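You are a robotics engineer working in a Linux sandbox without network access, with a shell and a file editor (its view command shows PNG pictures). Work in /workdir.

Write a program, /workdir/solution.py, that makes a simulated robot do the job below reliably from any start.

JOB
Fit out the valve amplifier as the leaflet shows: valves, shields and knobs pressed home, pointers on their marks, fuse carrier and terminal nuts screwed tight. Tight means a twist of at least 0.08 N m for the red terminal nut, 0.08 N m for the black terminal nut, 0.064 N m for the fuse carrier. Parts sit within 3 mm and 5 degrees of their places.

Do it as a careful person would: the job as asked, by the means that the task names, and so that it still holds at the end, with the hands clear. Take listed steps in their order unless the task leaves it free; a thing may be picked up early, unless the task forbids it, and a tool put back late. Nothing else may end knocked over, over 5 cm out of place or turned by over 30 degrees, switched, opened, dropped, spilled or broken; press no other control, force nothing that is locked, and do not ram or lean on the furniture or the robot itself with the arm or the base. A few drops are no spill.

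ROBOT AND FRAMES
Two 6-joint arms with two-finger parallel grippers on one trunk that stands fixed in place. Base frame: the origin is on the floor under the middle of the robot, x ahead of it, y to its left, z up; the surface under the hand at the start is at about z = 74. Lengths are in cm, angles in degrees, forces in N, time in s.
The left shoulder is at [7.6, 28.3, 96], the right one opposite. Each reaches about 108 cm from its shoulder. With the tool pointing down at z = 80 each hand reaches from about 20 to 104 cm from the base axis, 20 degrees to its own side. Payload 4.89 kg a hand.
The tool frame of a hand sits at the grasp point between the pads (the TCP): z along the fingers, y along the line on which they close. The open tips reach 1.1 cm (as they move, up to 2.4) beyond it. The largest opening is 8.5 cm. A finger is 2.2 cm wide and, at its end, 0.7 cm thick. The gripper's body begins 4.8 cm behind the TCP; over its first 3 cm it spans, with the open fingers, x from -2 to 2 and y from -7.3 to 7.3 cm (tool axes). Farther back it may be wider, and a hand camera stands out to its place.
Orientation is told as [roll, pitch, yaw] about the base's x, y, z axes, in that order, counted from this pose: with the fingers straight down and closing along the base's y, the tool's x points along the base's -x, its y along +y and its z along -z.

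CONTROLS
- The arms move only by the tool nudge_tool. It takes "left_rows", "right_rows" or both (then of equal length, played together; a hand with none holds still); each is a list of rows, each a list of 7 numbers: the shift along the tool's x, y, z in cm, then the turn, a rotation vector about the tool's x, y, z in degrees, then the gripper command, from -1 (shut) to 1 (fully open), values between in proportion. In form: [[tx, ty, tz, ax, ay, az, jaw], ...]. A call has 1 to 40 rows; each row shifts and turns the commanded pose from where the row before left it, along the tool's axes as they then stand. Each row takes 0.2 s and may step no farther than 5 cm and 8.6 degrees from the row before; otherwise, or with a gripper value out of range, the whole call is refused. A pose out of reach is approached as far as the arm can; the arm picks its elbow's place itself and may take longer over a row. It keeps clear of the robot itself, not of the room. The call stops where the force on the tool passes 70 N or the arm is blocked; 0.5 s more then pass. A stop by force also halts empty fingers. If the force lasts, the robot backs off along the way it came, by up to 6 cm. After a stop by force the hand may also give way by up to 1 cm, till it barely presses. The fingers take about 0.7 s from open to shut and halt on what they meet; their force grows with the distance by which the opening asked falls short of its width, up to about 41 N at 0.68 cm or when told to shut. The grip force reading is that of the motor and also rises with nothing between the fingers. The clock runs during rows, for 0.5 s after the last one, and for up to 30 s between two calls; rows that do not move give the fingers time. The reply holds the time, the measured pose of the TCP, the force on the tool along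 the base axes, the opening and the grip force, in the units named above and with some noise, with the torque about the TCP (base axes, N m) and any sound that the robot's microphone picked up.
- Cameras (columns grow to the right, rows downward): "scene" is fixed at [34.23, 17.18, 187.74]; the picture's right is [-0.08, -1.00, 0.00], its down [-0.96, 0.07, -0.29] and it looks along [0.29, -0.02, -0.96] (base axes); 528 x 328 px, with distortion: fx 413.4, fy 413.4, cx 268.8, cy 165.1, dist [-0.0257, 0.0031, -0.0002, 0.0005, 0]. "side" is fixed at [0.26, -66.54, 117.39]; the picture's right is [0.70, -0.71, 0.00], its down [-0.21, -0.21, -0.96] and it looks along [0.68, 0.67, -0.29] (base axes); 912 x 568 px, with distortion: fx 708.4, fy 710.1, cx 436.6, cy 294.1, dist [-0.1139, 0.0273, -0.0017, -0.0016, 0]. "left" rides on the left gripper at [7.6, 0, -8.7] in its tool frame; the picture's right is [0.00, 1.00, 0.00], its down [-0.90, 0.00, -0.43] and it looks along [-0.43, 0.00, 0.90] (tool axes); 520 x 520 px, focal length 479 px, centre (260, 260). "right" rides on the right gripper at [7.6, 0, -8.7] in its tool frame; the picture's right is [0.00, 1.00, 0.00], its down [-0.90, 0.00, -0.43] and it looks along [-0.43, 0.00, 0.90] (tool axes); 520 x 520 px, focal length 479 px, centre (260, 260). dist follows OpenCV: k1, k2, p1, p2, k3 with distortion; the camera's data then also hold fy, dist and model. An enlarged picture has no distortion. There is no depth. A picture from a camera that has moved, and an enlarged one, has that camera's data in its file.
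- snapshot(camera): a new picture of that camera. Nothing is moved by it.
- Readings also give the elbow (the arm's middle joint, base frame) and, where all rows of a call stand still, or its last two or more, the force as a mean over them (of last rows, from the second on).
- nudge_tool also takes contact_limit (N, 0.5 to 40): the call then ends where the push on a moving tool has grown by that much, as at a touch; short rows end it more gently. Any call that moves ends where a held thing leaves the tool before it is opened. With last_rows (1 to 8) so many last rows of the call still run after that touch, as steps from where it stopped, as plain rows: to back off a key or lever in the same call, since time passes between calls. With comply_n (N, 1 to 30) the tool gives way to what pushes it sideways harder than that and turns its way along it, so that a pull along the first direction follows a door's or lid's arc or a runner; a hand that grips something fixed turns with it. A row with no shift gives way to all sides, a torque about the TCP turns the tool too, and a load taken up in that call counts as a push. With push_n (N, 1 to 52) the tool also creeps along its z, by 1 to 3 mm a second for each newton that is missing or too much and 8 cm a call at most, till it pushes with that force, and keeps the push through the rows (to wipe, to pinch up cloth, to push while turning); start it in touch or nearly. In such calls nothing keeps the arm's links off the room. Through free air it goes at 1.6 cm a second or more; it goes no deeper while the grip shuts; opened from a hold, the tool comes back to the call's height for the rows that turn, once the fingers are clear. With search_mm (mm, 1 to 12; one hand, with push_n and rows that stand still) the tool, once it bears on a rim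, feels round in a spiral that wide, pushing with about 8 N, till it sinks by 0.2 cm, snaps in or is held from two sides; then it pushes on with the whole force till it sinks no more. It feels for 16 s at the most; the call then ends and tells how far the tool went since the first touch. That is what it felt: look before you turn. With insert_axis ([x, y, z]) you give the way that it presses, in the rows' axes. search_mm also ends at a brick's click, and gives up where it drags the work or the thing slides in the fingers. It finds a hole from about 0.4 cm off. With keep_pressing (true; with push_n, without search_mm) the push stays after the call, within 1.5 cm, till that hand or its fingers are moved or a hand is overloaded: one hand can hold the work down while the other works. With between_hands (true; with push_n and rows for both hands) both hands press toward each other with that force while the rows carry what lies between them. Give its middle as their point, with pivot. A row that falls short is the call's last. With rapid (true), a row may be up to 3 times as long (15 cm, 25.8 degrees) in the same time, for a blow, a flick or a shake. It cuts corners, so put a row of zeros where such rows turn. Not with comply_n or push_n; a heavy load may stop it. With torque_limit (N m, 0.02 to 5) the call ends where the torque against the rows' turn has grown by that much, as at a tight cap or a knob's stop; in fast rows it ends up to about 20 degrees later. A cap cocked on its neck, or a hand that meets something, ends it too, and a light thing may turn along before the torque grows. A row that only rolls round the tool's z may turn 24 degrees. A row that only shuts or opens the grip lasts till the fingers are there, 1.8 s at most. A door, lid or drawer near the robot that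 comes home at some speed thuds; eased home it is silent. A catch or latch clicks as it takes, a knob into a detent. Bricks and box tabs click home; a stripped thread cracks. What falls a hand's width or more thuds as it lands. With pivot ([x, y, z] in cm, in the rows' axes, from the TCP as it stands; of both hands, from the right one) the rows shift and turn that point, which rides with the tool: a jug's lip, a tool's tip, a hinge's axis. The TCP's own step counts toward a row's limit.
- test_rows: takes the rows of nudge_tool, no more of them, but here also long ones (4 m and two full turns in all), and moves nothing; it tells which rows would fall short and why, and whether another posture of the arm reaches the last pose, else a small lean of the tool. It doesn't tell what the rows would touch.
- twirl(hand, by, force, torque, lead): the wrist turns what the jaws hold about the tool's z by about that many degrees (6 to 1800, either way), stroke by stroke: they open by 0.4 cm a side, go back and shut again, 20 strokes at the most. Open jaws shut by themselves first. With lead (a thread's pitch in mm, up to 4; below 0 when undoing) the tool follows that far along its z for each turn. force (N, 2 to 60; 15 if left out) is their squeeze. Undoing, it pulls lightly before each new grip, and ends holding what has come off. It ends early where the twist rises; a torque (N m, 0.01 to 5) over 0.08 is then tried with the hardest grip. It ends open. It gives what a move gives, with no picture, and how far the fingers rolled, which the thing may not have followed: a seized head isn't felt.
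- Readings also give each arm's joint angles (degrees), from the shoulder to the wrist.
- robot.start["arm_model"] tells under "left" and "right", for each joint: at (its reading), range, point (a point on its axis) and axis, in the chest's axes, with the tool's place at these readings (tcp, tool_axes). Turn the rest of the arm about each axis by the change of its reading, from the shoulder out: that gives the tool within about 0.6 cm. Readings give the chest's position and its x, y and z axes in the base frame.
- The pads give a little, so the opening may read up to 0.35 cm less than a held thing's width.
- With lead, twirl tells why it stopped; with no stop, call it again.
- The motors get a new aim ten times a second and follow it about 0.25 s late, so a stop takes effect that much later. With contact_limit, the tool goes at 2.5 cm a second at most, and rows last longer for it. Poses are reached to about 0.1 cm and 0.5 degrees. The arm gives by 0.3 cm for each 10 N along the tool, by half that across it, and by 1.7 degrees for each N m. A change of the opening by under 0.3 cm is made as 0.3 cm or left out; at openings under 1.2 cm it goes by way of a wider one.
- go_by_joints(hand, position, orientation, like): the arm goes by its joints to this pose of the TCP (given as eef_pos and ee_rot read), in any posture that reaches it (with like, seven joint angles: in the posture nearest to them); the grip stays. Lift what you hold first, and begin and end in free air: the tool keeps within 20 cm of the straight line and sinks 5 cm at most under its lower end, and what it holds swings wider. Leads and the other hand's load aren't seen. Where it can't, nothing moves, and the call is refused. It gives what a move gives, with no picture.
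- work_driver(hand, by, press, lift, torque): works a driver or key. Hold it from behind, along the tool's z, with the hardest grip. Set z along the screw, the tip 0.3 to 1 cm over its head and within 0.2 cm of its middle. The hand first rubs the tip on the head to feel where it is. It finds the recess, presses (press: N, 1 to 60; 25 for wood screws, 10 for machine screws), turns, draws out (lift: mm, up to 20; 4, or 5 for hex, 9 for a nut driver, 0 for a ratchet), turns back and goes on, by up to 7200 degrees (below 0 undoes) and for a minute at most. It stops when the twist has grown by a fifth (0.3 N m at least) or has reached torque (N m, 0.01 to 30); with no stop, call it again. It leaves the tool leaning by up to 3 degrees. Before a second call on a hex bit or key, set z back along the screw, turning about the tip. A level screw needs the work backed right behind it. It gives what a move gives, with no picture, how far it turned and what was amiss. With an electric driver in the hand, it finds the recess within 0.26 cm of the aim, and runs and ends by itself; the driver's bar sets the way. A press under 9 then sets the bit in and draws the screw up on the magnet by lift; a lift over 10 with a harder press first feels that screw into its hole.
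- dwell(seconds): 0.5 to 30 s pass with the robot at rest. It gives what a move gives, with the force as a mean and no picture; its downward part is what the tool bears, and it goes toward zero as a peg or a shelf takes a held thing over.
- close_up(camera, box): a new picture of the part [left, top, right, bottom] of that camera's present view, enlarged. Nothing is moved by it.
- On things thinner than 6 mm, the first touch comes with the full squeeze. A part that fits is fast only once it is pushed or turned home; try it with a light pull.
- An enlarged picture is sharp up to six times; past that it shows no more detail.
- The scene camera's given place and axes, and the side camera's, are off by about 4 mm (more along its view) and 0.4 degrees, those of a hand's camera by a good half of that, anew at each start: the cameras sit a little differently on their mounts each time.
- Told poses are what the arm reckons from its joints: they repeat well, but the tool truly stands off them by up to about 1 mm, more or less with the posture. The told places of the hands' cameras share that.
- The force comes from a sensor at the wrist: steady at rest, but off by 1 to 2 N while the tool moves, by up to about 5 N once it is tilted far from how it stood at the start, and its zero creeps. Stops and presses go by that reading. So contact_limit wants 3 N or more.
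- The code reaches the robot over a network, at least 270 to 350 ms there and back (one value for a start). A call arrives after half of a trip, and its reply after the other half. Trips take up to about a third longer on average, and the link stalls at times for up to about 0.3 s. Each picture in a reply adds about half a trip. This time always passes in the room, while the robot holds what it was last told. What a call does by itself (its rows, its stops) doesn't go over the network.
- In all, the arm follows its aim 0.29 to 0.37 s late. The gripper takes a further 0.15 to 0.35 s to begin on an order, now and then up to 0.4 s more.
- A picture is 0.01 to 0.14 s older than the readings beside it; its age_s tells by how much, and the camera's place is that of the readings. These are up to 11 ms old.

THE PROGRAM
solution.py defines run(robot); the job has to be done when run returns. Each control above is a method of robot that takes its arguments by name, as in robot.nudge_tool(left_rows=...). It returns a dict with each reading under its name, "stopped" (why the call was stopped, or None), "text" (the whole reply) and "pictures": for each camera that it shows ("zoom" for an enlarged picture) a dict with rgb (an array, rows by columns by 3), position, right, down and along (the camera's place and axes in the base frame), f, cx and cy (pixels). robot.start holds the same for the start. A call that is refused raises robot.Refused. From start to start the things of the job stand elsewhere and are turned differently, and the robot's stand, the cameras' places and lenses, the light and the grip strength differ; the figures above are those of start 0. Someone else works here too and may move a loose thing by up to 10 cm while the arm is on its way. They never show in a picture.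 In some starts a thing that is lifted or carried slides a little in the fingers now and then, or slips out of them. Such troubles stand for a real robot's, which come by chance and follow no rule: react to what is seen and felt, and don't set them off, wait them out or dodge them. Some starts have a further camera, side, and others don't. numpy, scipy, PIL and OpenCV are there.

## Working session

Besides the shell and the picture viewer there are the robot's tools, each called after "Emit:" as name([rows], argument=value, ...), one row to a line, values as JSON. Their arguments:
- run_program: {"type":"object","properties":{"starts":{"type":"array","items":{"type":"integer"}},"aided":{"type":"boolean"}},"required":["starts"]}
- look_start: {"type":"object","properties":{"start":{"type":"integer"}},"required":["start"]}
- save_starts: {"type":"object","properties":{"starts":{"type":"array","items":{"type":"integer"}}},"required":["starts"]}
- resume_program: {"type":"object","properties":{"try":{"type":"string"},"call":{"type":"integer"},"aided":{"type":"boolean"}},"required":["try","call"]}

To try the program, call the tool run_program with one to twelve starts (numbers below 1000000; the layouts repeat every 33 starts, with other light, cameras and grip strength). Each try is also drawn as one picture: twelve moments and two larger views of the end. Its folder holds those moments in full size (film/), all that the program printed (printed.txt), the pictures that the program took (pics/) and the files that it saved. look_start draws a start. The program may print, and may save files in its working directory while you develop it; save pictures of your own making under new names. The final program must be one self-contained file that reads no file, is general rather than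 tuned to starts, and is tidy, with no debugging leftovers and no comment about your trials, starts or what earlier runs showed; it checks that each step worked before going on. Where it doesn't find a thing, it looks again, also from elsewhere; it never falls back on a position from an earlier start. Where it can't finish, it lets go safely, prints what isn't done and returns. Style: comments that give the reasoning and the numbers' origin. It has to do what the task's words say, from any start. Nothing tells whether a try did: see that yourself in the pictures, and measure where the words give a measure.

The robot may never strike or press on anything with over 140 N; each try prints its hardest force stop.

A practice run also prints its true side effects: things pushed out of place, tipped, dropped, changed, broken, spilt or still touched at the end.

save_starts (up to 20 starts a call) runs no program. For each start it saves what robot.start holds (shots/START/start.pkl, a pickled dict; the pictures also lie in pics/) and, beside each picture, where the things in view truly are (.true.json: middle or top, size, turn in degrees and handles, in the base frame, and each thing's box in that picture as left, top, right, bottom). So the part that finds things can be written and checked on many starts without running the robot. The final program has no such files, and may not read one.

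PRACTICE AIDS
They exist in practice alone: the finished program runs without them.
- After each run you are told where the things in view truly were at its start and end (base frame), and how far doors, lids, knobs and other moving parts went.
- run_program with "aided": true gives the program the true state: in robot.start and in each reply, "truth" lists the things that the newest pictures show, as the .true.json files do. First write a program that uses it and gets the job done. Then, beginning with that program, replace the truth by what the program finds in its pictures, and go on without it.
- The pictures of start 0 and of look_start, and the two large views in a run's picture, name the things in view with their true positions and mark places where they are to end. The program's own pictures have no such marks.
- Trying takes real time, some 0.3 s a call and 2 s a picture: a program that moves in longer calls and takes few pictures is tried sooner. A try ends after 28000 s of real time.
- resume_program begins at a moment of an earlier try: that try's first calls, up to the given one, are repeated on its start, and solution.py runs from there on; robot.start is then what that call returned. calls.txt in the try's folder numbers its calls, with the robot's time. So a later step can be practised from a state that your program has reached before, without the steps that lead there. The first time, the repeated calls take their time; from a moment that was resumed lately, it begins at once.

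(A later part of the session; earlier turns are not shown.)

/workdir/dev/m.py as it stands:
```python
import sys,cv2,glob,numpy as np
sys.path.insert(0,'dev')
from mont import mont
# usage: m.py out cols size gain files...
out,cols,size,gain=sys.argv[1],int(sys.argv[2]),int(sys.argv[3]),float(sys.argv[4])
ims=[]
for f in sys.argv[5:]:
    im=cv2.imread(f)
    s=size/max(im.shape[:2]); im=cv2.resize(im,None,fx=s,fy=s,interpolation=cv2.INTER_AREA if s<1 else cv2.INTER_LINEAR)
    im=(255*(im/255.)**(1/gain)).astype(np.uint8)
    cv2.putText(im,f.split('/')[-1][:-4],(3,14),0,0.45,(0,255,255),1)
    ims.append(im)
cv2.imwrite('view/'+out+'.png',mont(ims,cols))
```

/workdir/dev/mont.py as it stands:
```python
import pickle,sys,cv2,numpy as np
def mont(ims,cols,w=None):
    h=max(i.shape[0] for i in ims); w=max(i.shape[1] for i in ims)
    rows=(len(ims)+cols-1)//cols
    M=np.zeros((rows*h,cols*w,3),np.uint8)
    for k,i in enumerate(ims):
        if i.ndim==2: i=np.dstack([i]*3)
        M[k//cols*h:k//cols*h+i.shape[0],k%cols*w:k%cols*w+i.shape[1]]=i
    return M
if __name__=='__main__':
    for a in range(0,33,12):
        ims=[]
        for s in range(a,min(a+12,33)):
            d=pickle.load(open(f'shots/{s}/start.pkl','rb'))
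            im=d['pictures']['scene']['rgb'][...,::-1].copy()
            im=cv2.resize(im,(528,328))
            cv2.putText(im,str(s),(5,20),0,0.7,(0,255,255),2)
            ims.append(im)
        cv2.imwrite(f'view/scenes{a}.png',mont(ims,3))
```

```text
truly, at the end (base frame, cm): rectifier valve middle [95.4, 35.4, 76.2], turned 152.0 degrees; power valve middle [95.6, 17.3, 76.2], turned -89.0 degrees; power valve middle [93.9, 25.3, 79.6], turned 26.0 degrees; power valve middle [97.8, -40.9, 75.6], turned -16.0 degrees; power valve middle [79.4, -36.3, 76.4], turned 175.0 degrees; small valve middle [79.0, 26.5, 79.0], turned -90.0 degrees; valve shield middle [70.8, 20.0, 76.2], turned 11.0 degrees; small valve middle [79.0, -32.0, 79.0], turned -90.0 degrees; valve shield middle [91.3, -44.6, 76.2], turned 96.0 degrees; pointer knob middle [67.7, -7.2, 75.7], turned -97.0 degrees; pointer knob middle [62.6, -26.1, 75.7], turned 29.0 degrees; pointer knob middle [71.6, -46.4, 75.7], turned -167.0 degrees; red terminal nut middle [68.2, 10.3, 75.5], turned 88.0 degrees; black terminal nut middle [58.0, 6.0, 74.7], turned -73.0 degrees; fuse carrier middle [58.8, 30.2, 74.9], turned -109.0 degrees; yellow patch plug middle [44.7, 60.9, 74.7], turned -90.0 degrees
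[-0.09 -0.09  0.01]
left 8.3 [ 0.   -0.03  0.04] [ 0.    0.15 -0.27] [18.87 49.14 46.4  93.38 82.97 18.51]
   cam off [ 0.05  0.05 -0.03] [-0.11 -0.04 -0.03]
left 12.6 [-0.01 -0.03  0.01] [-0.1   0.24  0.18] [ 32.52  69.96  13.08  72.91 120.95 -52.96]
   cam off [ 0.02 -0.05 -0.01] [ 0.09  0.12 -0.07]
left 19.9 [-0.03  0.05  0.13] [-0.16  0.23 -0.41] [ -2.15  41.01  95.45 155.68  34.91  98.59]
   cam off [-0.07  0.02 -0.04] [-0.02 -0.01  0.01]
left 22.7 [ 0.18  0.05 -0.13] [0.48 0.06 0.3 ] [ -7.14  34.08  75.51 129.95  60.31 117.52]
   cam off [-0.08  0.05 -0.08] [ 0.1  -0.13  0.04]
left 25.2 [-0.04 -0.04  0.06] [ 0.06  0.02 -0.11] [-17.81  36.64  66.7  117.49  57.13 105.59]
   cam off [-0.08  0.05 -0.05] [ 0.02 -0.13  0.  ]
left 27.5 [-0.04 -0.   -0.07] [-0.26  0.01 -0.09] [-18.12  24.13  79.22 108.96  65.07 103.12]
   cam off [-0.07  0.02 -0.05] [ 0.03 -0.03  0.07]
left 30.3 [ 0.07 -0.1   0.08] [ 0.2  -0.09 -0.  ] [-18.78   2.43 102.7   96.39  65.93  69.36]
   cam off [-0.03  0.05 -0.07] [ 0.   -0.   -0.03]
left 33.1 [ 0.09 -0.01 -0.03] [0.12 0.27 0.03] [  4.36  13.64  97.51 119.88  74.63  61.04]
   cam off [-0.05  0.09 -0.04] [ 0.09 -0.06 -0.05]
right 40.0 [ 0.05  0.06 -0.01] [ 0.06 -0.19  0.09] [ 8.25 24.63 70.71 70.06 86.46  7.46]
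   cam off [ 0.07  0.1  -0.03] [-0.29 -0.02 -0.04]
right 42.8 [-0.01 -0.1   0.08] [-0.    0.06 -0.16] [16.23 46.07 51.01 91.27 94.51 16.69]
   cam off [0.   0.11 0.04] [-0.14  0.05  0.08]
right 47.0 [-0.04  0.08  0.07] [-0.25  0.06 -0.06] [ 25.28  50.78  51.48  96.51 121.95 -61.35]
   cam off [-0.14 -0.03  0.01] [ 0.04  0.02 -0.06]
right 53.6 [ 0.04 -0.11  0.01] [ 0.03  0.19 -0.04] [-12.97  37.11  97.48 137.89  32.77  79.48]
   cam off [-0.04 -0.04  0.1 ] [ 0.05 -0.01 -0.03]
right 56.5 [ 0.07  0.01 -0.03] [-0.26  0.02  0.11] [-16.58  34.23  73.87 123.01  57.44 107.  ]
   cam off [ 0.04 -0.11  0.11] [0.01 0.2  0.  ]
right 59.0 [-0.09 -0.07 -0.04] [-0.04  0.06 -0.21] [-26.07  40.83  58.23 107.8   55.49  95.85]
   cam off [ 0.04 -0.05  0.1 ] [0.04 0.15 0.03]
right 61.2 [-0.02 -0.01 -0.01] [ 0.31 -0.49  0.18] [-27.47  28.27  71.91 101.38  64.51  92.8 ]
   cam off [ 0.1  -0.07  0.13] [-0.18 -0.02  0.05]
right 64.1 [-0.01  0.04  0.09] [-0.14  0.21  0.09] [-31.27   6.36  97.1   89.54  68.4   56.07]
   cam off [0.06 0.06 0.09] [ 0.11 -0.04 -0.01]
right 67.0 [ 0.08  0.03 -0.02] [-0.38  0.14 -0.2 ] [-18.96  11.02 101.65 110.53  61.17  36.76]
   cam off [0.   0.02 0.07] [0.03 0.12 0.11]
real 94.13982820510864 cpu 1.24617517 robot 70.8

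start 8: the program ran to its end; ended at 70 s after 40 calls; force stops 0; side effects: none; picture: runs/008_start8/film.png
truly, at the start (base frame, cm): rectifier valve middle [78.7, 23.9, 76.7], turned -170.0 degrees; power valve middle [74.0, 30.0, 79.9], turned -90.0 degrees; power valve middle [82.0, 39.2, 75.6], turned 88.0 degrees; power valve middle [69.6, -30.1, 76.4], turned 165.0 degrees; power valve middle [83.2, -43.4, 75.9], turned 88.0 degrees; small valve middle [64.0, 26.5, 79.0], turned -90.0 degrees; valve shield middle [49.7, 12.5, 76.2], turned 9.0 degrees; small valve middle [64.0, -32.0, 79.0], turned -90.0 degrees; valve shield middle [72.5, -45.4, 76.2], turned -84.0 degrees; pointer knob middle [53.9, -23.4, 75.7], turned 85.0 degrees; pointer knob middle [58.5, -30.7, 75.7], turned -5.0 degrees; pointer knob middle [49.7, -43.7, 75.7], turned 123.0 degrees; red terminal nut middle [57.3, 19.1, 75.5], turned 122.0 degrees; black terminal nut middle [53.5, 2.6, 75.5], turned 112.0 degrees; fuse carrier middle [45.3, 27.8, 74.9], turned 179.0 degrees; amplifier chassis middle [68.0, -7.0, 80.5], turned -90.0 degrees
truly, at the end (base frame, cm): rectifier valve middle [78.7, 23.9, 76.7], turned -170.0 degrees; power valve middle [74.0, 30.0, 79.9], turned -90.0 degrees; power valve middle [82.0, 39.2, 75.6], turned 88.0 degrees; power valve middle [69.6, -30.1, 76.4], turned 165.0 degrees; power valve middle [83.2, -43.4, 75.9], turned 88.0 degrees; small valve middle [64.0, 26.5, 79.0], turned -90.0 degrees; valve shield middle [49.7, 12.5, 76.2], turned 9.0 degrees; small valve middle [64.0, -32.0, 79.0], turned -90.0 degrees; valve shield middle [72.5, -45.4, 76.2], turned -84.0 degrees; pointer knob middle [53.9, -23.4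, 75.7], turned 85.0 degrees; pointer knob middle [58.5, -30.7, 75.7], turned -5.0 degrees; pointer knob middle [49.7, -43.7, 75.7], turned 123.0 degrees; red terminal nut middle [57.3, 19.1, 75.5], turned 122.0 degrees; black terminal nut middle [53.5, 2.6, 75.5], turned 112.0 degrees; fuse carrier middle [45.3, 27.8, 74.9], turned 179.0 degrees; yellow patch plug middle [29.7, 60.9, 74.7], turned -90.0 degrees
 8.0 [ 0.1   0.01 -0.04] [-0.1  -0.24  0.13] [30.62 37.51 65.62 96.38 92.93 31.02]
   cam off [-0.07  0.07  0.02] [ 0.03  0.04 -0.04]
left 12.0 [-0.05  0.02  0.06] [ 0.1  -0.15  0.1 ] [ 39.9   47.02  56.17  88.85 119.38 -44.6 ]
   cam off [-0.02  0.04  0.04] [ 0.11 -0.1  -0.02]
left 19.1 [ 0.02  0.05 -0.04] [ 0.05 -0.2   0.13] [ -0.54  28.53 121.71 171.6   35.47 101.21]
   cam off [-0.05 -0.07 -0.01] [-0.07  0.03 -0.09]
left 21.9 [-0.03 -0.01  0.01] [-0.15 -0.06  0.06] [ -7.04  14.85 104.2  139.47  60.35 117.63]
   cam off [-0.02 -0.06 -0.02] [-0.19  0.14 -0.02]
left 24.4 [ 0.03 -0.    0.07] [-0.05  0.04  0.05] [-20.55  15.82  97.53 125.76  56.5  102.41]
   cam off [-0.03 -0.05 -0.01] [-0.11  0.01 -0.07]
left 26.6 [-0.02  0.03 -0.01] [-0.11 -0.29 -0.18] [-21.48   3.22 105.25 112.52  64.79  99.42]
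   cam off [-0.02 -0.09 -0.01] [-0.12  0.13 -0.02]
left 29.4 [ 0.03 -0.09  0.09] [0.3  0.41 0.  ] [-24.26 -20.89 121.27  89.29  66.88  63.46]
   cam off [-0.08 -0.05 -0.05] [-0.    0.22 -0.04]
left 32.3 [-0.06  0.02  0.02] [ 0.01 -0.26  0.27] [ -6.09  -9.37 124.35 119.92  61.49  51.44]
   cam off [-0.13 -0.06 -0.04] [ 0.04  0.07 -0.11]
right 38.5 [-0.13 -0.    0.09] [-0.27  0.01  0.36] [ 8.79  3.44 97.5  75.69 86.23  7.94]
   cam off [-0.13 -0.09  0.01] [ 0.1   0.17 -0.06]
right 41.3 [-0.   -0.05 -0.16] [ 0.11 -0.55 -0.2 ] [ 18.47  24.8   85.96 104.78  94.28  18.92]
   cam off [-0.15 -0.01  0.03] [ 0.06  0.12 -0.03]
right 45.4 [ 0.06 -0.    0.1 ] [-0.3  -0.06 -0.12] [ 29.51  31.53  84.53 107.72 121.43 -56.42]
   cam off [-0.01 -0.06  0.08] [-0.    0.09 -0.07]
right 52.0 [-0.03  0.   -0.04] [-0.05 -0.01 -0.06] [-19.44  20.11 124.08 137.46  32.97  67.56]
   cam off [-0.1   0.09 -0.02] [ 0.02 -0.16 -0.08]
right 54.9 [-0.03 -0.03  0.  ] [-0.11 -0.27 -0.  ] [-23.23  13.89 102.74 127.28  55.96  99.24]
   cam off [-0.04  0.12  0.06] [-0.   -0.09 -0.  ]
right 57.3 [-0.04  0.   -0.  ] [-0.06  0.22  0.13] [-34.18  20.28  88.94 112.32  54.65  86.01]
   cam off [-0.03  0.13  0.03] [-0.03 -0.07  0.06]
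right 59.6 [-0.    0.   -0.03] [ 0.29 -0.39 -0.18] [-36.96   8.57  97.32 102.58  64.69  82.3 ]
   cam off [-0.01  0.14  0.06] [-0.1  -0.16 -0.06]
right 62.4 [ 0.03 -0.01  0.04] [0.16 0.11 0.09] [-52.24 -25.35 124.03  88.44  66.5   65.63]
   cam off [-0.03  0.12  0.05] [-0.01 -0.19 -0.13]
right 65.2 [-0.1  -0.02  0.02] [-0.28  0.27  0.01] [-36.87 -19.02 133.04 110.54  52.51  48.17]
   cam off [-0.1   0.09  0.02] [ 0.15 -0.12 -0.02]
real 93.99455714225769 cpu 1.23119161 robot 69.5

start 9: the program ran to its end; ended at 71 s after 40 calls; force stops 0; side effects: none; picture: runs/008_start9/film.png
truly, at the start (base frame, cm): rectifier valve middle [87.1, 33.9, 75.9], turned 28.0 degrees; power valve middle [87.0, 22.1, 76.0], turned -92.0 degrees; power valve middle [83.8, 14.5, 76.4], turned 175.0 degrees; power valve middle [73.3, -31.7, 76.4], turned 165.0 degrees; power valve middle [73.5, -46.8, 76.3], turned 152.0 degrees; small valve middle [69.0, 26.5, 79.0], turned -90.0 degrees; valve shield middle [55.8, 24.3, 76.2], turned 27.0 degrees; small valve middle [69.0, -32.0, 79.0], turned -90.0 degrees; valve shield middle [67.4, -42.8, 76.2], turned -9.0 degrees; pointer knob middle [53.7, -25.9, 75.7], turned 149.0 degrees; pointer knob middle [40.8, -21.0, 74.9], turned -150.0 degrees; pointer knob middle [46.4, -39.1, 74.9], turned -167.0 degrees; red terminal nut middle [60.5, 26.2, 75.5], turned -12.0 degrees; black terminal nut middle [53.9, 7.9, 75.5], turned 106.0 degrees; fuse carrier middle [70.6, 15.8, 75.7], turned 139.0 degrees; teal recital t-shirt middle [63.9, 49.0, 77.5], its own corners (two of the hem, then the upper outer ends) [[55.8, 49.5, 74.2], [63.4, 51.3, 74.1], [65.5, 39.1, 74.1], [57.8, 56.3, 74.3]], the middle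 of its top edge [73.1, 43.7, 74.2], 17% lying open
truly, at the end (base frame, cm): rectifier valve middle [87.1, 33.9, 75.9], turned 28.0 degrees; power valve middle [87.0, 22.1, 76.0], turned -92.0 degrees; power valve middle [83.8, 14.5, 76.4], turned 175.0 degrees; power valve middle [73.3, -31.7, 76.4], turned 165.0 degrees; power valve middle [73.5, -46.8, 76.3], turned 152.0 degrees; small valve middle [69.0, 26.5, 79.0], turned -90.0 degrees; valve shield middle [55.8, 24.3, 76.2], turned 27.0 degrees; small valve middle [69.0, -32.0, 79.0], turned -90.0 degrees; valve shield middle [67.4, -42.8, 76.2], turned -9.0 degrees; pointer knob middle [53.7, -25.9, 75.7], turned 149.0 degrees; pointer knob middle [40.8, -21.0, 74.9], turned -150.0 degrees; pointer knob middle [46.4, -39.1, 74.9], turned -167.0 degrees; red terminal nut middle [60.5, 26.2, 75.5], turned -12.0 degrees; black terminal nut middle [53.9, 7.9, 75.5], turned 106.0 degrees; fuse carrier middle [70.6, 15.8, 75.7], turned 139.0 degrees; yellow patch plug middle [34.7, 60.9, 74.7], turned -90.0 degrees
  0.11 -0.03] [ 0.09 -0.04  0.09]
left 8.3 [0.04 0.05 0.  ] [-0.08 -0.22 -0.07] [28.17 44.88 52.92 91.19 93.21 28.58]
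   cam off [-0.    0.03  0.03] [-0.05  0.06  0.16]
left 12.3 [-0.    0.02 -0.01] [-0.15 -0.07  0.21] [ 37.03  54.11  43.46  84.82 120.05 -47.82]
   cam off [ 0.01 -0.02  0.03] [ 0.07 -0.03  0.08]
left 19.3 [0.   0.03 0.01] [ 0.21 -0.15 -0.01] [ -0.71  33.49 111.49 166.12  35.41 100.94]
   cam off [-0.05 -0.02 -0.05] [0.03 0.09 0.05]
left 22.2 [-0.05  0.01  0.06] [-0.15  0.14  0.04] [ -6.62  22.4   93.76 136.8   60.49 118.08]
   cam off [-0.01 -0.03  0.01] [-0.1  -0.02  0.09]
left 24.7 [ 0.06 -0.01 -0.01] [-0.09  0.03 -0.03] [-18.91  23.67  86.86 123.99  56.87 104.31]
   cam off [-0.02 -0.01 -0.02] [-0.03 -0.02  0.08]
left 26.9 [-0.03  0.04  0.01] [-0.07 -0.19 -0.27] [-19.42  11.38  96.17 112.56  64.95 101.69]
   cam off [-0.05 -0.07 -0.03] [-0.06  0.13  0.16]
left 29.7 [ 0.01 -0.08  0.09] [ 0.09 -0.19 -0.18] [-21.96 -21.55 125.55 107.81  64.76  98.9 ]
   cam off [-0.07 -0.05 -0.03] [-0.08  0.13  0.1 ]
left 33.1 [ 0.12 -0.01 -0.1 ] [0.49 0.03 0.3 ] [  7.31   2.85 110.32 122.69  75.1   64.05]
   cam off [-0.11  0.07 -0.05] [ 0.09 -0.01  0.08]
right 39.5 [0.   0.01 0.04] [-0.26  0.21 -0.09] [ 7.85 11.57 88.2  74.46 86.63  7.09]
   cam off [-0.12  0.07  0.  ] [0.05 0.13 0.17]
right 42.3 [-0.    0.03 -0.06] [ 0.19 -0.43 -0.01] [ 17.    32.27  74.44 100.84  94.43  17.45]
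   cam off [-0.05  0.03  0.  ] [-0.07  0.06  0.1 ]
right 46.3 [-0.05 -0.05  0.05] [-0.15  0.06 -0.06] [ 27.2   38.08  73.94 105.09 121.74 -59.11]
   cam off [-0.14 -0.07 -0.02] [0.05 0.04 0.12]
right 52.9 [-0.01 -0.05 -0.02] [ 0.05 -0.01 -0.06] [-16.96  27.01 113.86 137.97  32.76  72.11]
   cam off [-0.02  0.05  0.08] [-0.02  0.02  0.08]
right 55.7 [-0.06  0.06  0.  ] [ 0.04 -0.18  0.09] [-20.58  22.16  91.88 126.43  56.49 102.37]
   cam off [0.02 0.02 0.07] [0.03 0.02 0.1 ]
right 58.3 [-0.03  0.   -0.01] [ 0.04 -0.18  0.09] [-30.81  28.47  77.54 111.48  54.9   90.13]
   cam off [0.03 0.03 0.06] [ 0.05 -0.    0.08]
right 60.5 [0.02 0.02 0.07] [-0.21  0.21 -0.18] [-32.98  16.77  87.6  102.95  64.52  86.7 ]
   cam off [0.05 0.05 0.07] [-0.07 -0.06  0.05]
right 63.4 [-0.02  0.08 -0.08] [ 0.34  0.01 -0.09] [-43.82 -15.49 118.92  96.93  65.28  74.75]
   cam off [0.07 0.03 0.05] [ 0.04 -0.04  0.12]
right 66.2 [-0.09 -0.02 -0.02] [-0.13  0.07  0.2 ] [-30.78  -7.86 126.35 119.68  52.39  55.84]
   cam off [0.   0.1  0.08] [0.01 0.   0.19]
real 97.38176441192627 cpu 1.268714059 robot 70.4

start 10: the program ran to its end; ended at 75 s after 40 calls; force stops 0; side effects: none; picture: runs/008_start10/film.png
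truly, at the start (base frame, cm): rectifier valve middle [85.1, 37.0, 75.9], turned -35.0 degrees; power valve middle [69.0, 30.3, 76.4], turned 174.0 degrees; power valve middle [82.2, 25.2, 75.8], turned -19.0 degrees; power valve middle [67.6, -32.5, 76.4], turned -167.0 degrees; power valve middle [61.6, -38.5, 76.1], turned 180.0 degrees; small valve middle [64.0, 36.5, 79.0], turned -90.0 degrees; valve shield middle [53.8, 33.3, 76.2], turned 112.0 degrees; small valve middle [64.0, -22.0, 79.0], turned -90.0 degrees; valve shield middle [68.5, -23.1, 76.2], turned 22.0 degrees; pointer knob middle [52.4, -7.7, 75.7], turned 14.0 degrees; pointer knob middle [45.7, -25.5, 74.9], turned 124.0 degrees; pointer knob middle [57.4, -26.7, 75.7], turned -122.0 degrees; red terminal nut middle [42.8, 17.5, 74.7], turned -44.0 degrees; black terminal nut middle [58.0, 28.8, 75.5], turned 74.0 degrees; fuse carrier middle [58.2, 33.6, 75.7], turned -149.0 degrees; teal recital t-shirt middle [58.9, 59.0, 77.5], its own corners (two of the hem, then the upper outer ends) [[50.8, 59.5, 74.2], [58.4, 61.3, 74.1], [60.5, 49.1, 74.1], [52.9, 66.3, 74.3]], the middle of its top edge [68.1, 53.7, 74.2], 17% lying open
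truly, at the end (base frame, cm): rectifier valve middle [85.1, 37.0, 75.9], turned -35.0 degrees; power valve middle [69.0, 30.3, 76.4], turned 174.0 degrees; power valve middle [82.2, 25.2, 75.8], turned -19.0 degrees; power valve middle [67.6, -32.5, 76.4], turned -167.0 degrees; power valve middle [61.6, -38.5, 76.1], turned 180.0 degrees; small valve middle [64.0, 36.5, 79.0], turned -90.0 degrees; valve shield middle [53.8, 33.3, 76.2], turned 112.0 degrees; small valve middle [64.0, -22.0, 79.0], turned -90.0 degrees; valve shield middle [68.5, -23.1, 76.2], turned 22.0 degrees; pointer knob middle [52.4, -7.7, 75.7], turned 14.0 degrees; pointer knob middle [45.7, -25.5, 74.9], turned 124.0 degrees; pointer knob middle [57.4, -26.7, 75.7], turned -122.0 degrees; red terminal nut middle [42.8, 17.5, 74.7], turned -44.0 degrees; black terminal nut middle [58.0, 28.8, 75.5], turned 74.0 degrees; fuse carrier middle [58.2, 33.6, 75.7], turned -149.0 degrees; teal recital t-shirt middle [58.9, 59.0, 77.5], its own corners (two of the hem, then the upper outer ends) [[50.8, 59.5, 74.2], [58.4, 61.3, 74.1], [60.5, 49.1, 74.1], [52.9, 66.3, 74.3]], the middle of its top edge [68.1, 53.7, 74.2], 17% lying open
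 -0.04]
left 8.9 [ 0.01  0.03 -0.08] [ 0.3  -0.24  0.13] [ 22.82  29.74  78.34 101.79  93.81  23.26]
   cam off [-0.06 -0.02  0.01] [-0.11 -0.12 -0.1 ]
left 13.1 [ 0.03 -0.02  0.05] [-0.05  0.26  0.1 ] [ 33.16  37.13  74.59 101.2  120.83 -52.21]
   cam off [-0.07  0.03 -0.02] [0.09 0.22 0.06]
left 20.2 [0.02 0.08 0.02] [-0.09 -0.05 -0.05] [-12.58  23.3  123.4  150.61  32.8   80.2 ]
   cam off [-0.02 -0.05  0.07] [ 0.05 -0.02  0.03]
left 23.4 [ 0.04 -0.05  0.  ] [ 0.22  0.11 -0.2 ] [-17.64  14.31 103.2  131.77  57.17 105.79]
   cam off [ 0.01 -0.    0.01] [ 0.05 -0.11  0.01]
left 25.9 [-0.05  0.   -0.05] [-0.11  0.15  0.12] [-29.64  18.63  92.08 117.01  55.02  91.55]
   cam off [ 0.02 -0.01  0.01] [ 0.07 -0.05 -0.03]
left 28.2 [-0.09  0.04 -0.02] [-0.16 -0.29 -0.09] [-31.68   6.43 100.44 106.07  64.5   88.14]
   cam off [ 0.05 -0.06  0.02] [0.07 0.02 0.05]
left 31.2 [ 0.05 -0.04  0.05] [-0.04 -0.19  0.09] [-43.74 -29.05 126.84  91.32  65.27  74.84]
   cam off [ 0.04 -0.04  0.02] [0.02 0.03 0.07]
left 34.1 [-0.03 -0.07 -0.04] [ 0.53  0.42 -0.17] [-27.41 -18.64 134.86 120.    52.53  60.1 ]
   cam off [-0.03 -0.06  0.  ] [ 0.15 -0.09 -0.07]
right 41.6 [ 0.02 -0.06  0.01] [-0.2   0.01 -0.  ] [19.14 11.28 88.79 75.8  81.88 17.39]
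   cam off [-0.05 -0.11  0.03] [ 0.05 -0.   -0.01]
right 44.6 [ 0.06 -0.05  0.07] [-0.   -0.24 -0.13] [26.26 33.54 72.23 99.26 93.43 26.68]
   cam off [-0.   -0.07  0.08] [-0.19 -0.1  -0.04]
right 48.7 [-0.08  0.03 -0.06] [-0.1   0.01  0.21] [ 36.08  41.72  66.2   95.71 120.26 -48.89]
   cam off [0.05 0.03 0.06] [ 0.1  -0.14  0.06]
right 56.0 [ 0.03  0.06 -0.03] [ 0.21 -0.08  0.1 ] [ -7.13  25.99 122.34 160.49  33.56  90.07]
   cam off [-0.17  0.03 -0.06] [ 0.02 -0.09  0.02]
right 59.0 [-0.07 -0.05  0.  ] [-0.06 -0.18  0.09] [-12.47  15.53 102.47 135.38  58.58 111.67]
   cam off [-0.17  0.04 -0.04] [0.13 0.17 0.17]
right 61.5 [-0.03  0.    0.05] [-0.19  0.35 -0.1 ] [-24.9   18.63  92.97 121.14  55.67  97.26]
   cam off [-0.17  0.03  0.  ] [-0.01  0.14  0.01]
right 63.9 [-0.    0.05 -0.09] [ 0.34 -0.39 -0.09] [-26.62   6.44 101.08 109.12  64.54  93.74]
   cam off [-0.08  0.06 -0.01] [-0.14  0.06  0.04]
right 66.9 [ 0.   -0.08 -0.  ] [-0.16 -0.09 -0.09] [-36.06 -29.17 127.81  95.76  64.64  83.29]
   cam off [-0.12  0.03 -0.  ] [-0.04  0.04 -0.1 ]
right 69.8 [-0.07  0.06  0.  ] [-0.28  0.27  0.01] [-19.53 -16.53 135.21 128.37  53.46  69.89]
   cam off [-0.16 -0.04 -0.02] [-0.02  0.13  0.05]
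real 93.36826062202454 cpu 1.24789706 robot 74.1

start 11: the program ran to its end; ended at 74 s after 40 calls; force stops 0; side effects: none; picture: runs/008_start11/film.png
truly, at the start (base frame, cm): rectifier valve middle [84.3, 13.1, 76.7], turned -5.0 degrees; power valve middle [93.2, 26.4, 76.3], turned 175.0 degrees; power valve middle [94.0, 10.0, 76.4], turned -160.0 degrees; power valve middle [83.5, -58.0, 75.6], turned 96.0 degrees; power valve middle [93.1, -47.2, 76.4], turned 132.0 degrees; small valve middle [79.0, 21.5, 79.0], turned -90.0 degrees; valve shield middle [68.6, 4.9, 76.2], turned -75.0 degrees; small valve middle [79.0, -37.0, 79.0], turned -90.0 degrees; valve shield middle [79.4, -47.9, 76.2], turned 81.0 degrees; pointer knob middle [66.2, -19.1, 75.7], turned 66.0 degrees; pointer knob middle [74.7, -41.0, 75.7], turned 50.0 degrees; pointer knob middle [63.2, -43.9, 75.7], turned 153.0 degrees; red terminal nut middle [60.8, 3.8, 74.7], turned 92.0 degrees; black terminal nut middle [66.7, 1.9, 75.5], turned 11.0 degrees; fuse carrier middle [65.7, 26.0, 75.7], turned 43.0 degrees; duster middle [77.7, -64.4, 75.5], its own corners [[90.4, -56.1, 74.1], [81.6, -62.4, 74.0], [71.4, -70.9, 74.1], [83.9, -68.1, 75.7]], 27% lying open
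truly, at the end (base frame, cm): rectifier valve middle [84.3, 13.1, 76.7], turned -5.0 degrees; power valve middle [93.2, 26.4, 76.3], turned 175.0 degrees; power valve middle [94.0, 10.0, 76.4], turned -160.0 degrees; power valve middle [83.5, -58.0, 75.6], turned 96.0 degrees; power valve middle [93.1, -47.2, 76.4], turned 132.0 degrees; small valve middle [79.0, 21.5, 79.0], turned -90.0 degrees; valve shield middle [68.6, 4.9, 76.2], turned -75.0 degrees; small valve middle [79.0, -37.0, 79.0], turned -90.0 degrees; valve shield middle [79.4, -47.9, 76.2], turned 81.0 degrees; pointer knob middle [66.2, -19.1, 75.7], turned 66.0 degrees; pointer knob middle [74.7, -41.0, 75.7], turned 50.0 degrees; pointer knob middle [63.2, -43.9, 75.7], turned 153.0 degrees; red terminal nut middle [60.8, 3.8, 74.7], turned 92.0 degrees; black terminal nut middle [66.7, 1.9, 75.5], turned 11.0 degrees; fuse carrier middle [65.7, 26.0, 75.7], turned 43.0 degrees; yellow patch plug middle [44.7, 55.9, 74.7], turned -90.0 degrees
16 -0.09 -0.03]
left 8.6 [ 0.09  0.06 -0.06] [-0.1  -0.09  0.  ] [ 28.28  49.06  50.04 105.7   93.54  28.07]
   cam off [-0.06  0.    0.01] [-0.03 -0.04 -0.04]
left 13.0 [-0.04 -0.02  0.02] [ 0.22 -0.07  0.04] [ 38.66  69.17  19.01  83.33 127.36 -45.92]
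   cam off [-0.02  0.02 -0.01] [-0.07  0.02 -0.07]
left 20.4 [-0.01 -0.03  0.04] [-0.13 -0.08  0.15] [  3.95  44.6   90.65 162.18  37.31 108.12]
   cam off [-0.05 -0.03  0.03] [0.06 0.04 0.03]
left 23.4 [ 0.04  0.05 -0.02] [-0.01  0.35  0.1 ] [ -1.41  36.45  72.3  132.02  62.44 123.58]
   cam off [ 0.01 -0.03  0.01] [0.08 0.06 0.04]
left 25.9 [-0.   -0.05 -0.02] [-0.19 -0.17 -0.01] [-12.32  37.26  66.51 121.24  58.63 111.83]
   cam off [-0.01 -0.07  0.01] [0.07 0.05 0.01]
left 28.3 [-0.07  0.08  0.01] [ 0.33 -0.09 -0.27] [-12.09  24.77  78.99 112.11  65.81 109.71]
   cam off [-0.01 -0.1   0.03] [0.02 0.16 0.01]
left 31.2 [ 0.07 -0.09  0.01] [-0.13  0.01  0.27] [-11.01   3.54 102.44 100.78  64.99  77.83]
   cam off [-0.05 -0.09 -0.02] [0.16 0.25 0.15]
left 34.2 [-0.09 -0.01 -0.06] [ 0.06 -0.16 -0.05] [ 11.06  17.76  92.57 120.8   75.75  67.87]
   cam off [-0.15 -0.09 -0.01] [ 0.06  0.01 -0.  ]
right 41.3 [ 0.04 -0.06  0.05] [-0.1  -0.19  0.  ] [  8.42  22.51  74.06  72.65  99.11 -19.64]
   cam off [-0.03 -0.08  0.05] [0.   0.03 0.12]
right 44.2 [-0.02 -0.    0.03] [ 0.1  -0.24  0.13] [ 4.96 38.18 65.26 99.65 83.7   4.53]
   cam off [-0.07 -0.07  0.07] [-0.04 -0.04  0.  ]
right 48.6 [ 0.04  0.1  -0.03] [ 0.1   0.14 -0.16] [ 20.55  45.52  61.9  104.64 122.3  -66.93]
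   cam off [ 0.02 -0.04  0.08] [0.16 0.04 0.06]
right 55.4 [-0.05 -0.06  0.06] [0.14 0.25 0.36] [-18.88  36.54  95.36 126.03  32.91  68.58]
   cam off [-0.12  0.04 -0.  ] [-0.05 -0.04 -0.05]
right 58.3 [ 0.04 -0.13 -0.14] [-0.28 -0.13 -0.32] [-21.86  35.58  70.76 117.9   56.23 100.86]
   cam off [-0.05  0.03  0.04] [-0.1   0.09 -0.03]
right 61.0 [-0.04  0.1  -0.02] [-0.01  0.03  0.03] [-30.63  44.57  50.92 101.09  54.92  90.35]
   cam off [-0.06  0.06  0.  ] [-0.12  0.13  0.02]
right 63.4 [0.01 0.03 0.06] [ 0.2  -0.19 -0.  ] [-32.37  31.64  66.09  96.59  64.51  87.37]
   cam off [-0.07  0.11  0.06] [-0.1  -0.1  -0.03]
right 66.4 [-0.03 -0.03 -0.  ] [-0.16  0.21 -0.09] [-37.17   9.77  92.6   86.29  69.93  49.97]
   cam off [-0.1   0.12  0.02] [-0.12 -0.13  0.  ]
right 69.5 [ 0.04 -0.    0.09] [0.03 0.13 0.1 ] [-25.55  12.43  98.92 105.63  61.63  29.29]
   cam off [-0.13 -0.    0.04] [-0.04 -0.01  0.07]
real 85.07547545433044 cpu 1.221505 robot 73.0
```

```bash
cd /workdir; tail -qn1 runs/008_*/printed.txt; grep -h "^real" runs/008*/printed.txt
```

```text
real 78.64665055274963 cpu 1.15493866 robot 72.1
real 98.11890006065369 cpu 1.23258776 robot 77.0
real 93.36826062202454 cpu 1.24789706 robot 74.1
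real 85.07547545433044 cpu 1.221505 robot 73.0
real 89.96927833557129 cpu 1.24553712 robot 72.2
real 87.93839716911316 cpu 1.26993245 robot 72.8
real 92.07305312156677 cpu 1.21529625 robot 71.1
real 82.68043446540833 cpu 1.272653869 robot 72.1
real 85.60715818405151 cpu 1.18592389 robot 69.0
real 94.13982820510864 cpu 1.24617517 robot 70.8
real 93.99455714225769 cpu 1.23119161 robot 69.5
real 97.38176441192627 cpu 1.268714059 robot 70.4
real 78.64665055274963 cpu 1.15493866 robot 72.1
real 98.11890006065369 cpu 1.23258776 robot 77.0
real 93.36826062202454 cpu 1.24789706 robot 74.1
real 85.07547545433044 cpu 1.221505 robot 73.0
real 89.96927833557129 cpu 1.24553712 robot 72.2
real 87.93839716911316 cpu 1.26993245 robot 72.8
real 92.07305312156677 cpu 1.21529625 robot 71.1
real 82.68043446540833 cpu 1.272653869 robot 72.1
real 85.60715818405151 cpu 1.18592389 robot 69.0
real 94.13982820510864 cpu 1.24617517 robot 70.8
real 93.99455714225769 cpu 1.23119161 robot 69.5
real 97.38176441192627 cpu 1.268714059 robot 70.4
```

```bash
cd /workdir; python dev/m.py a 6 330 1.2 $(ls runs/008_start7/pics/*.png | grep -v 000_ | head -18)
```

```text
(no output)
```

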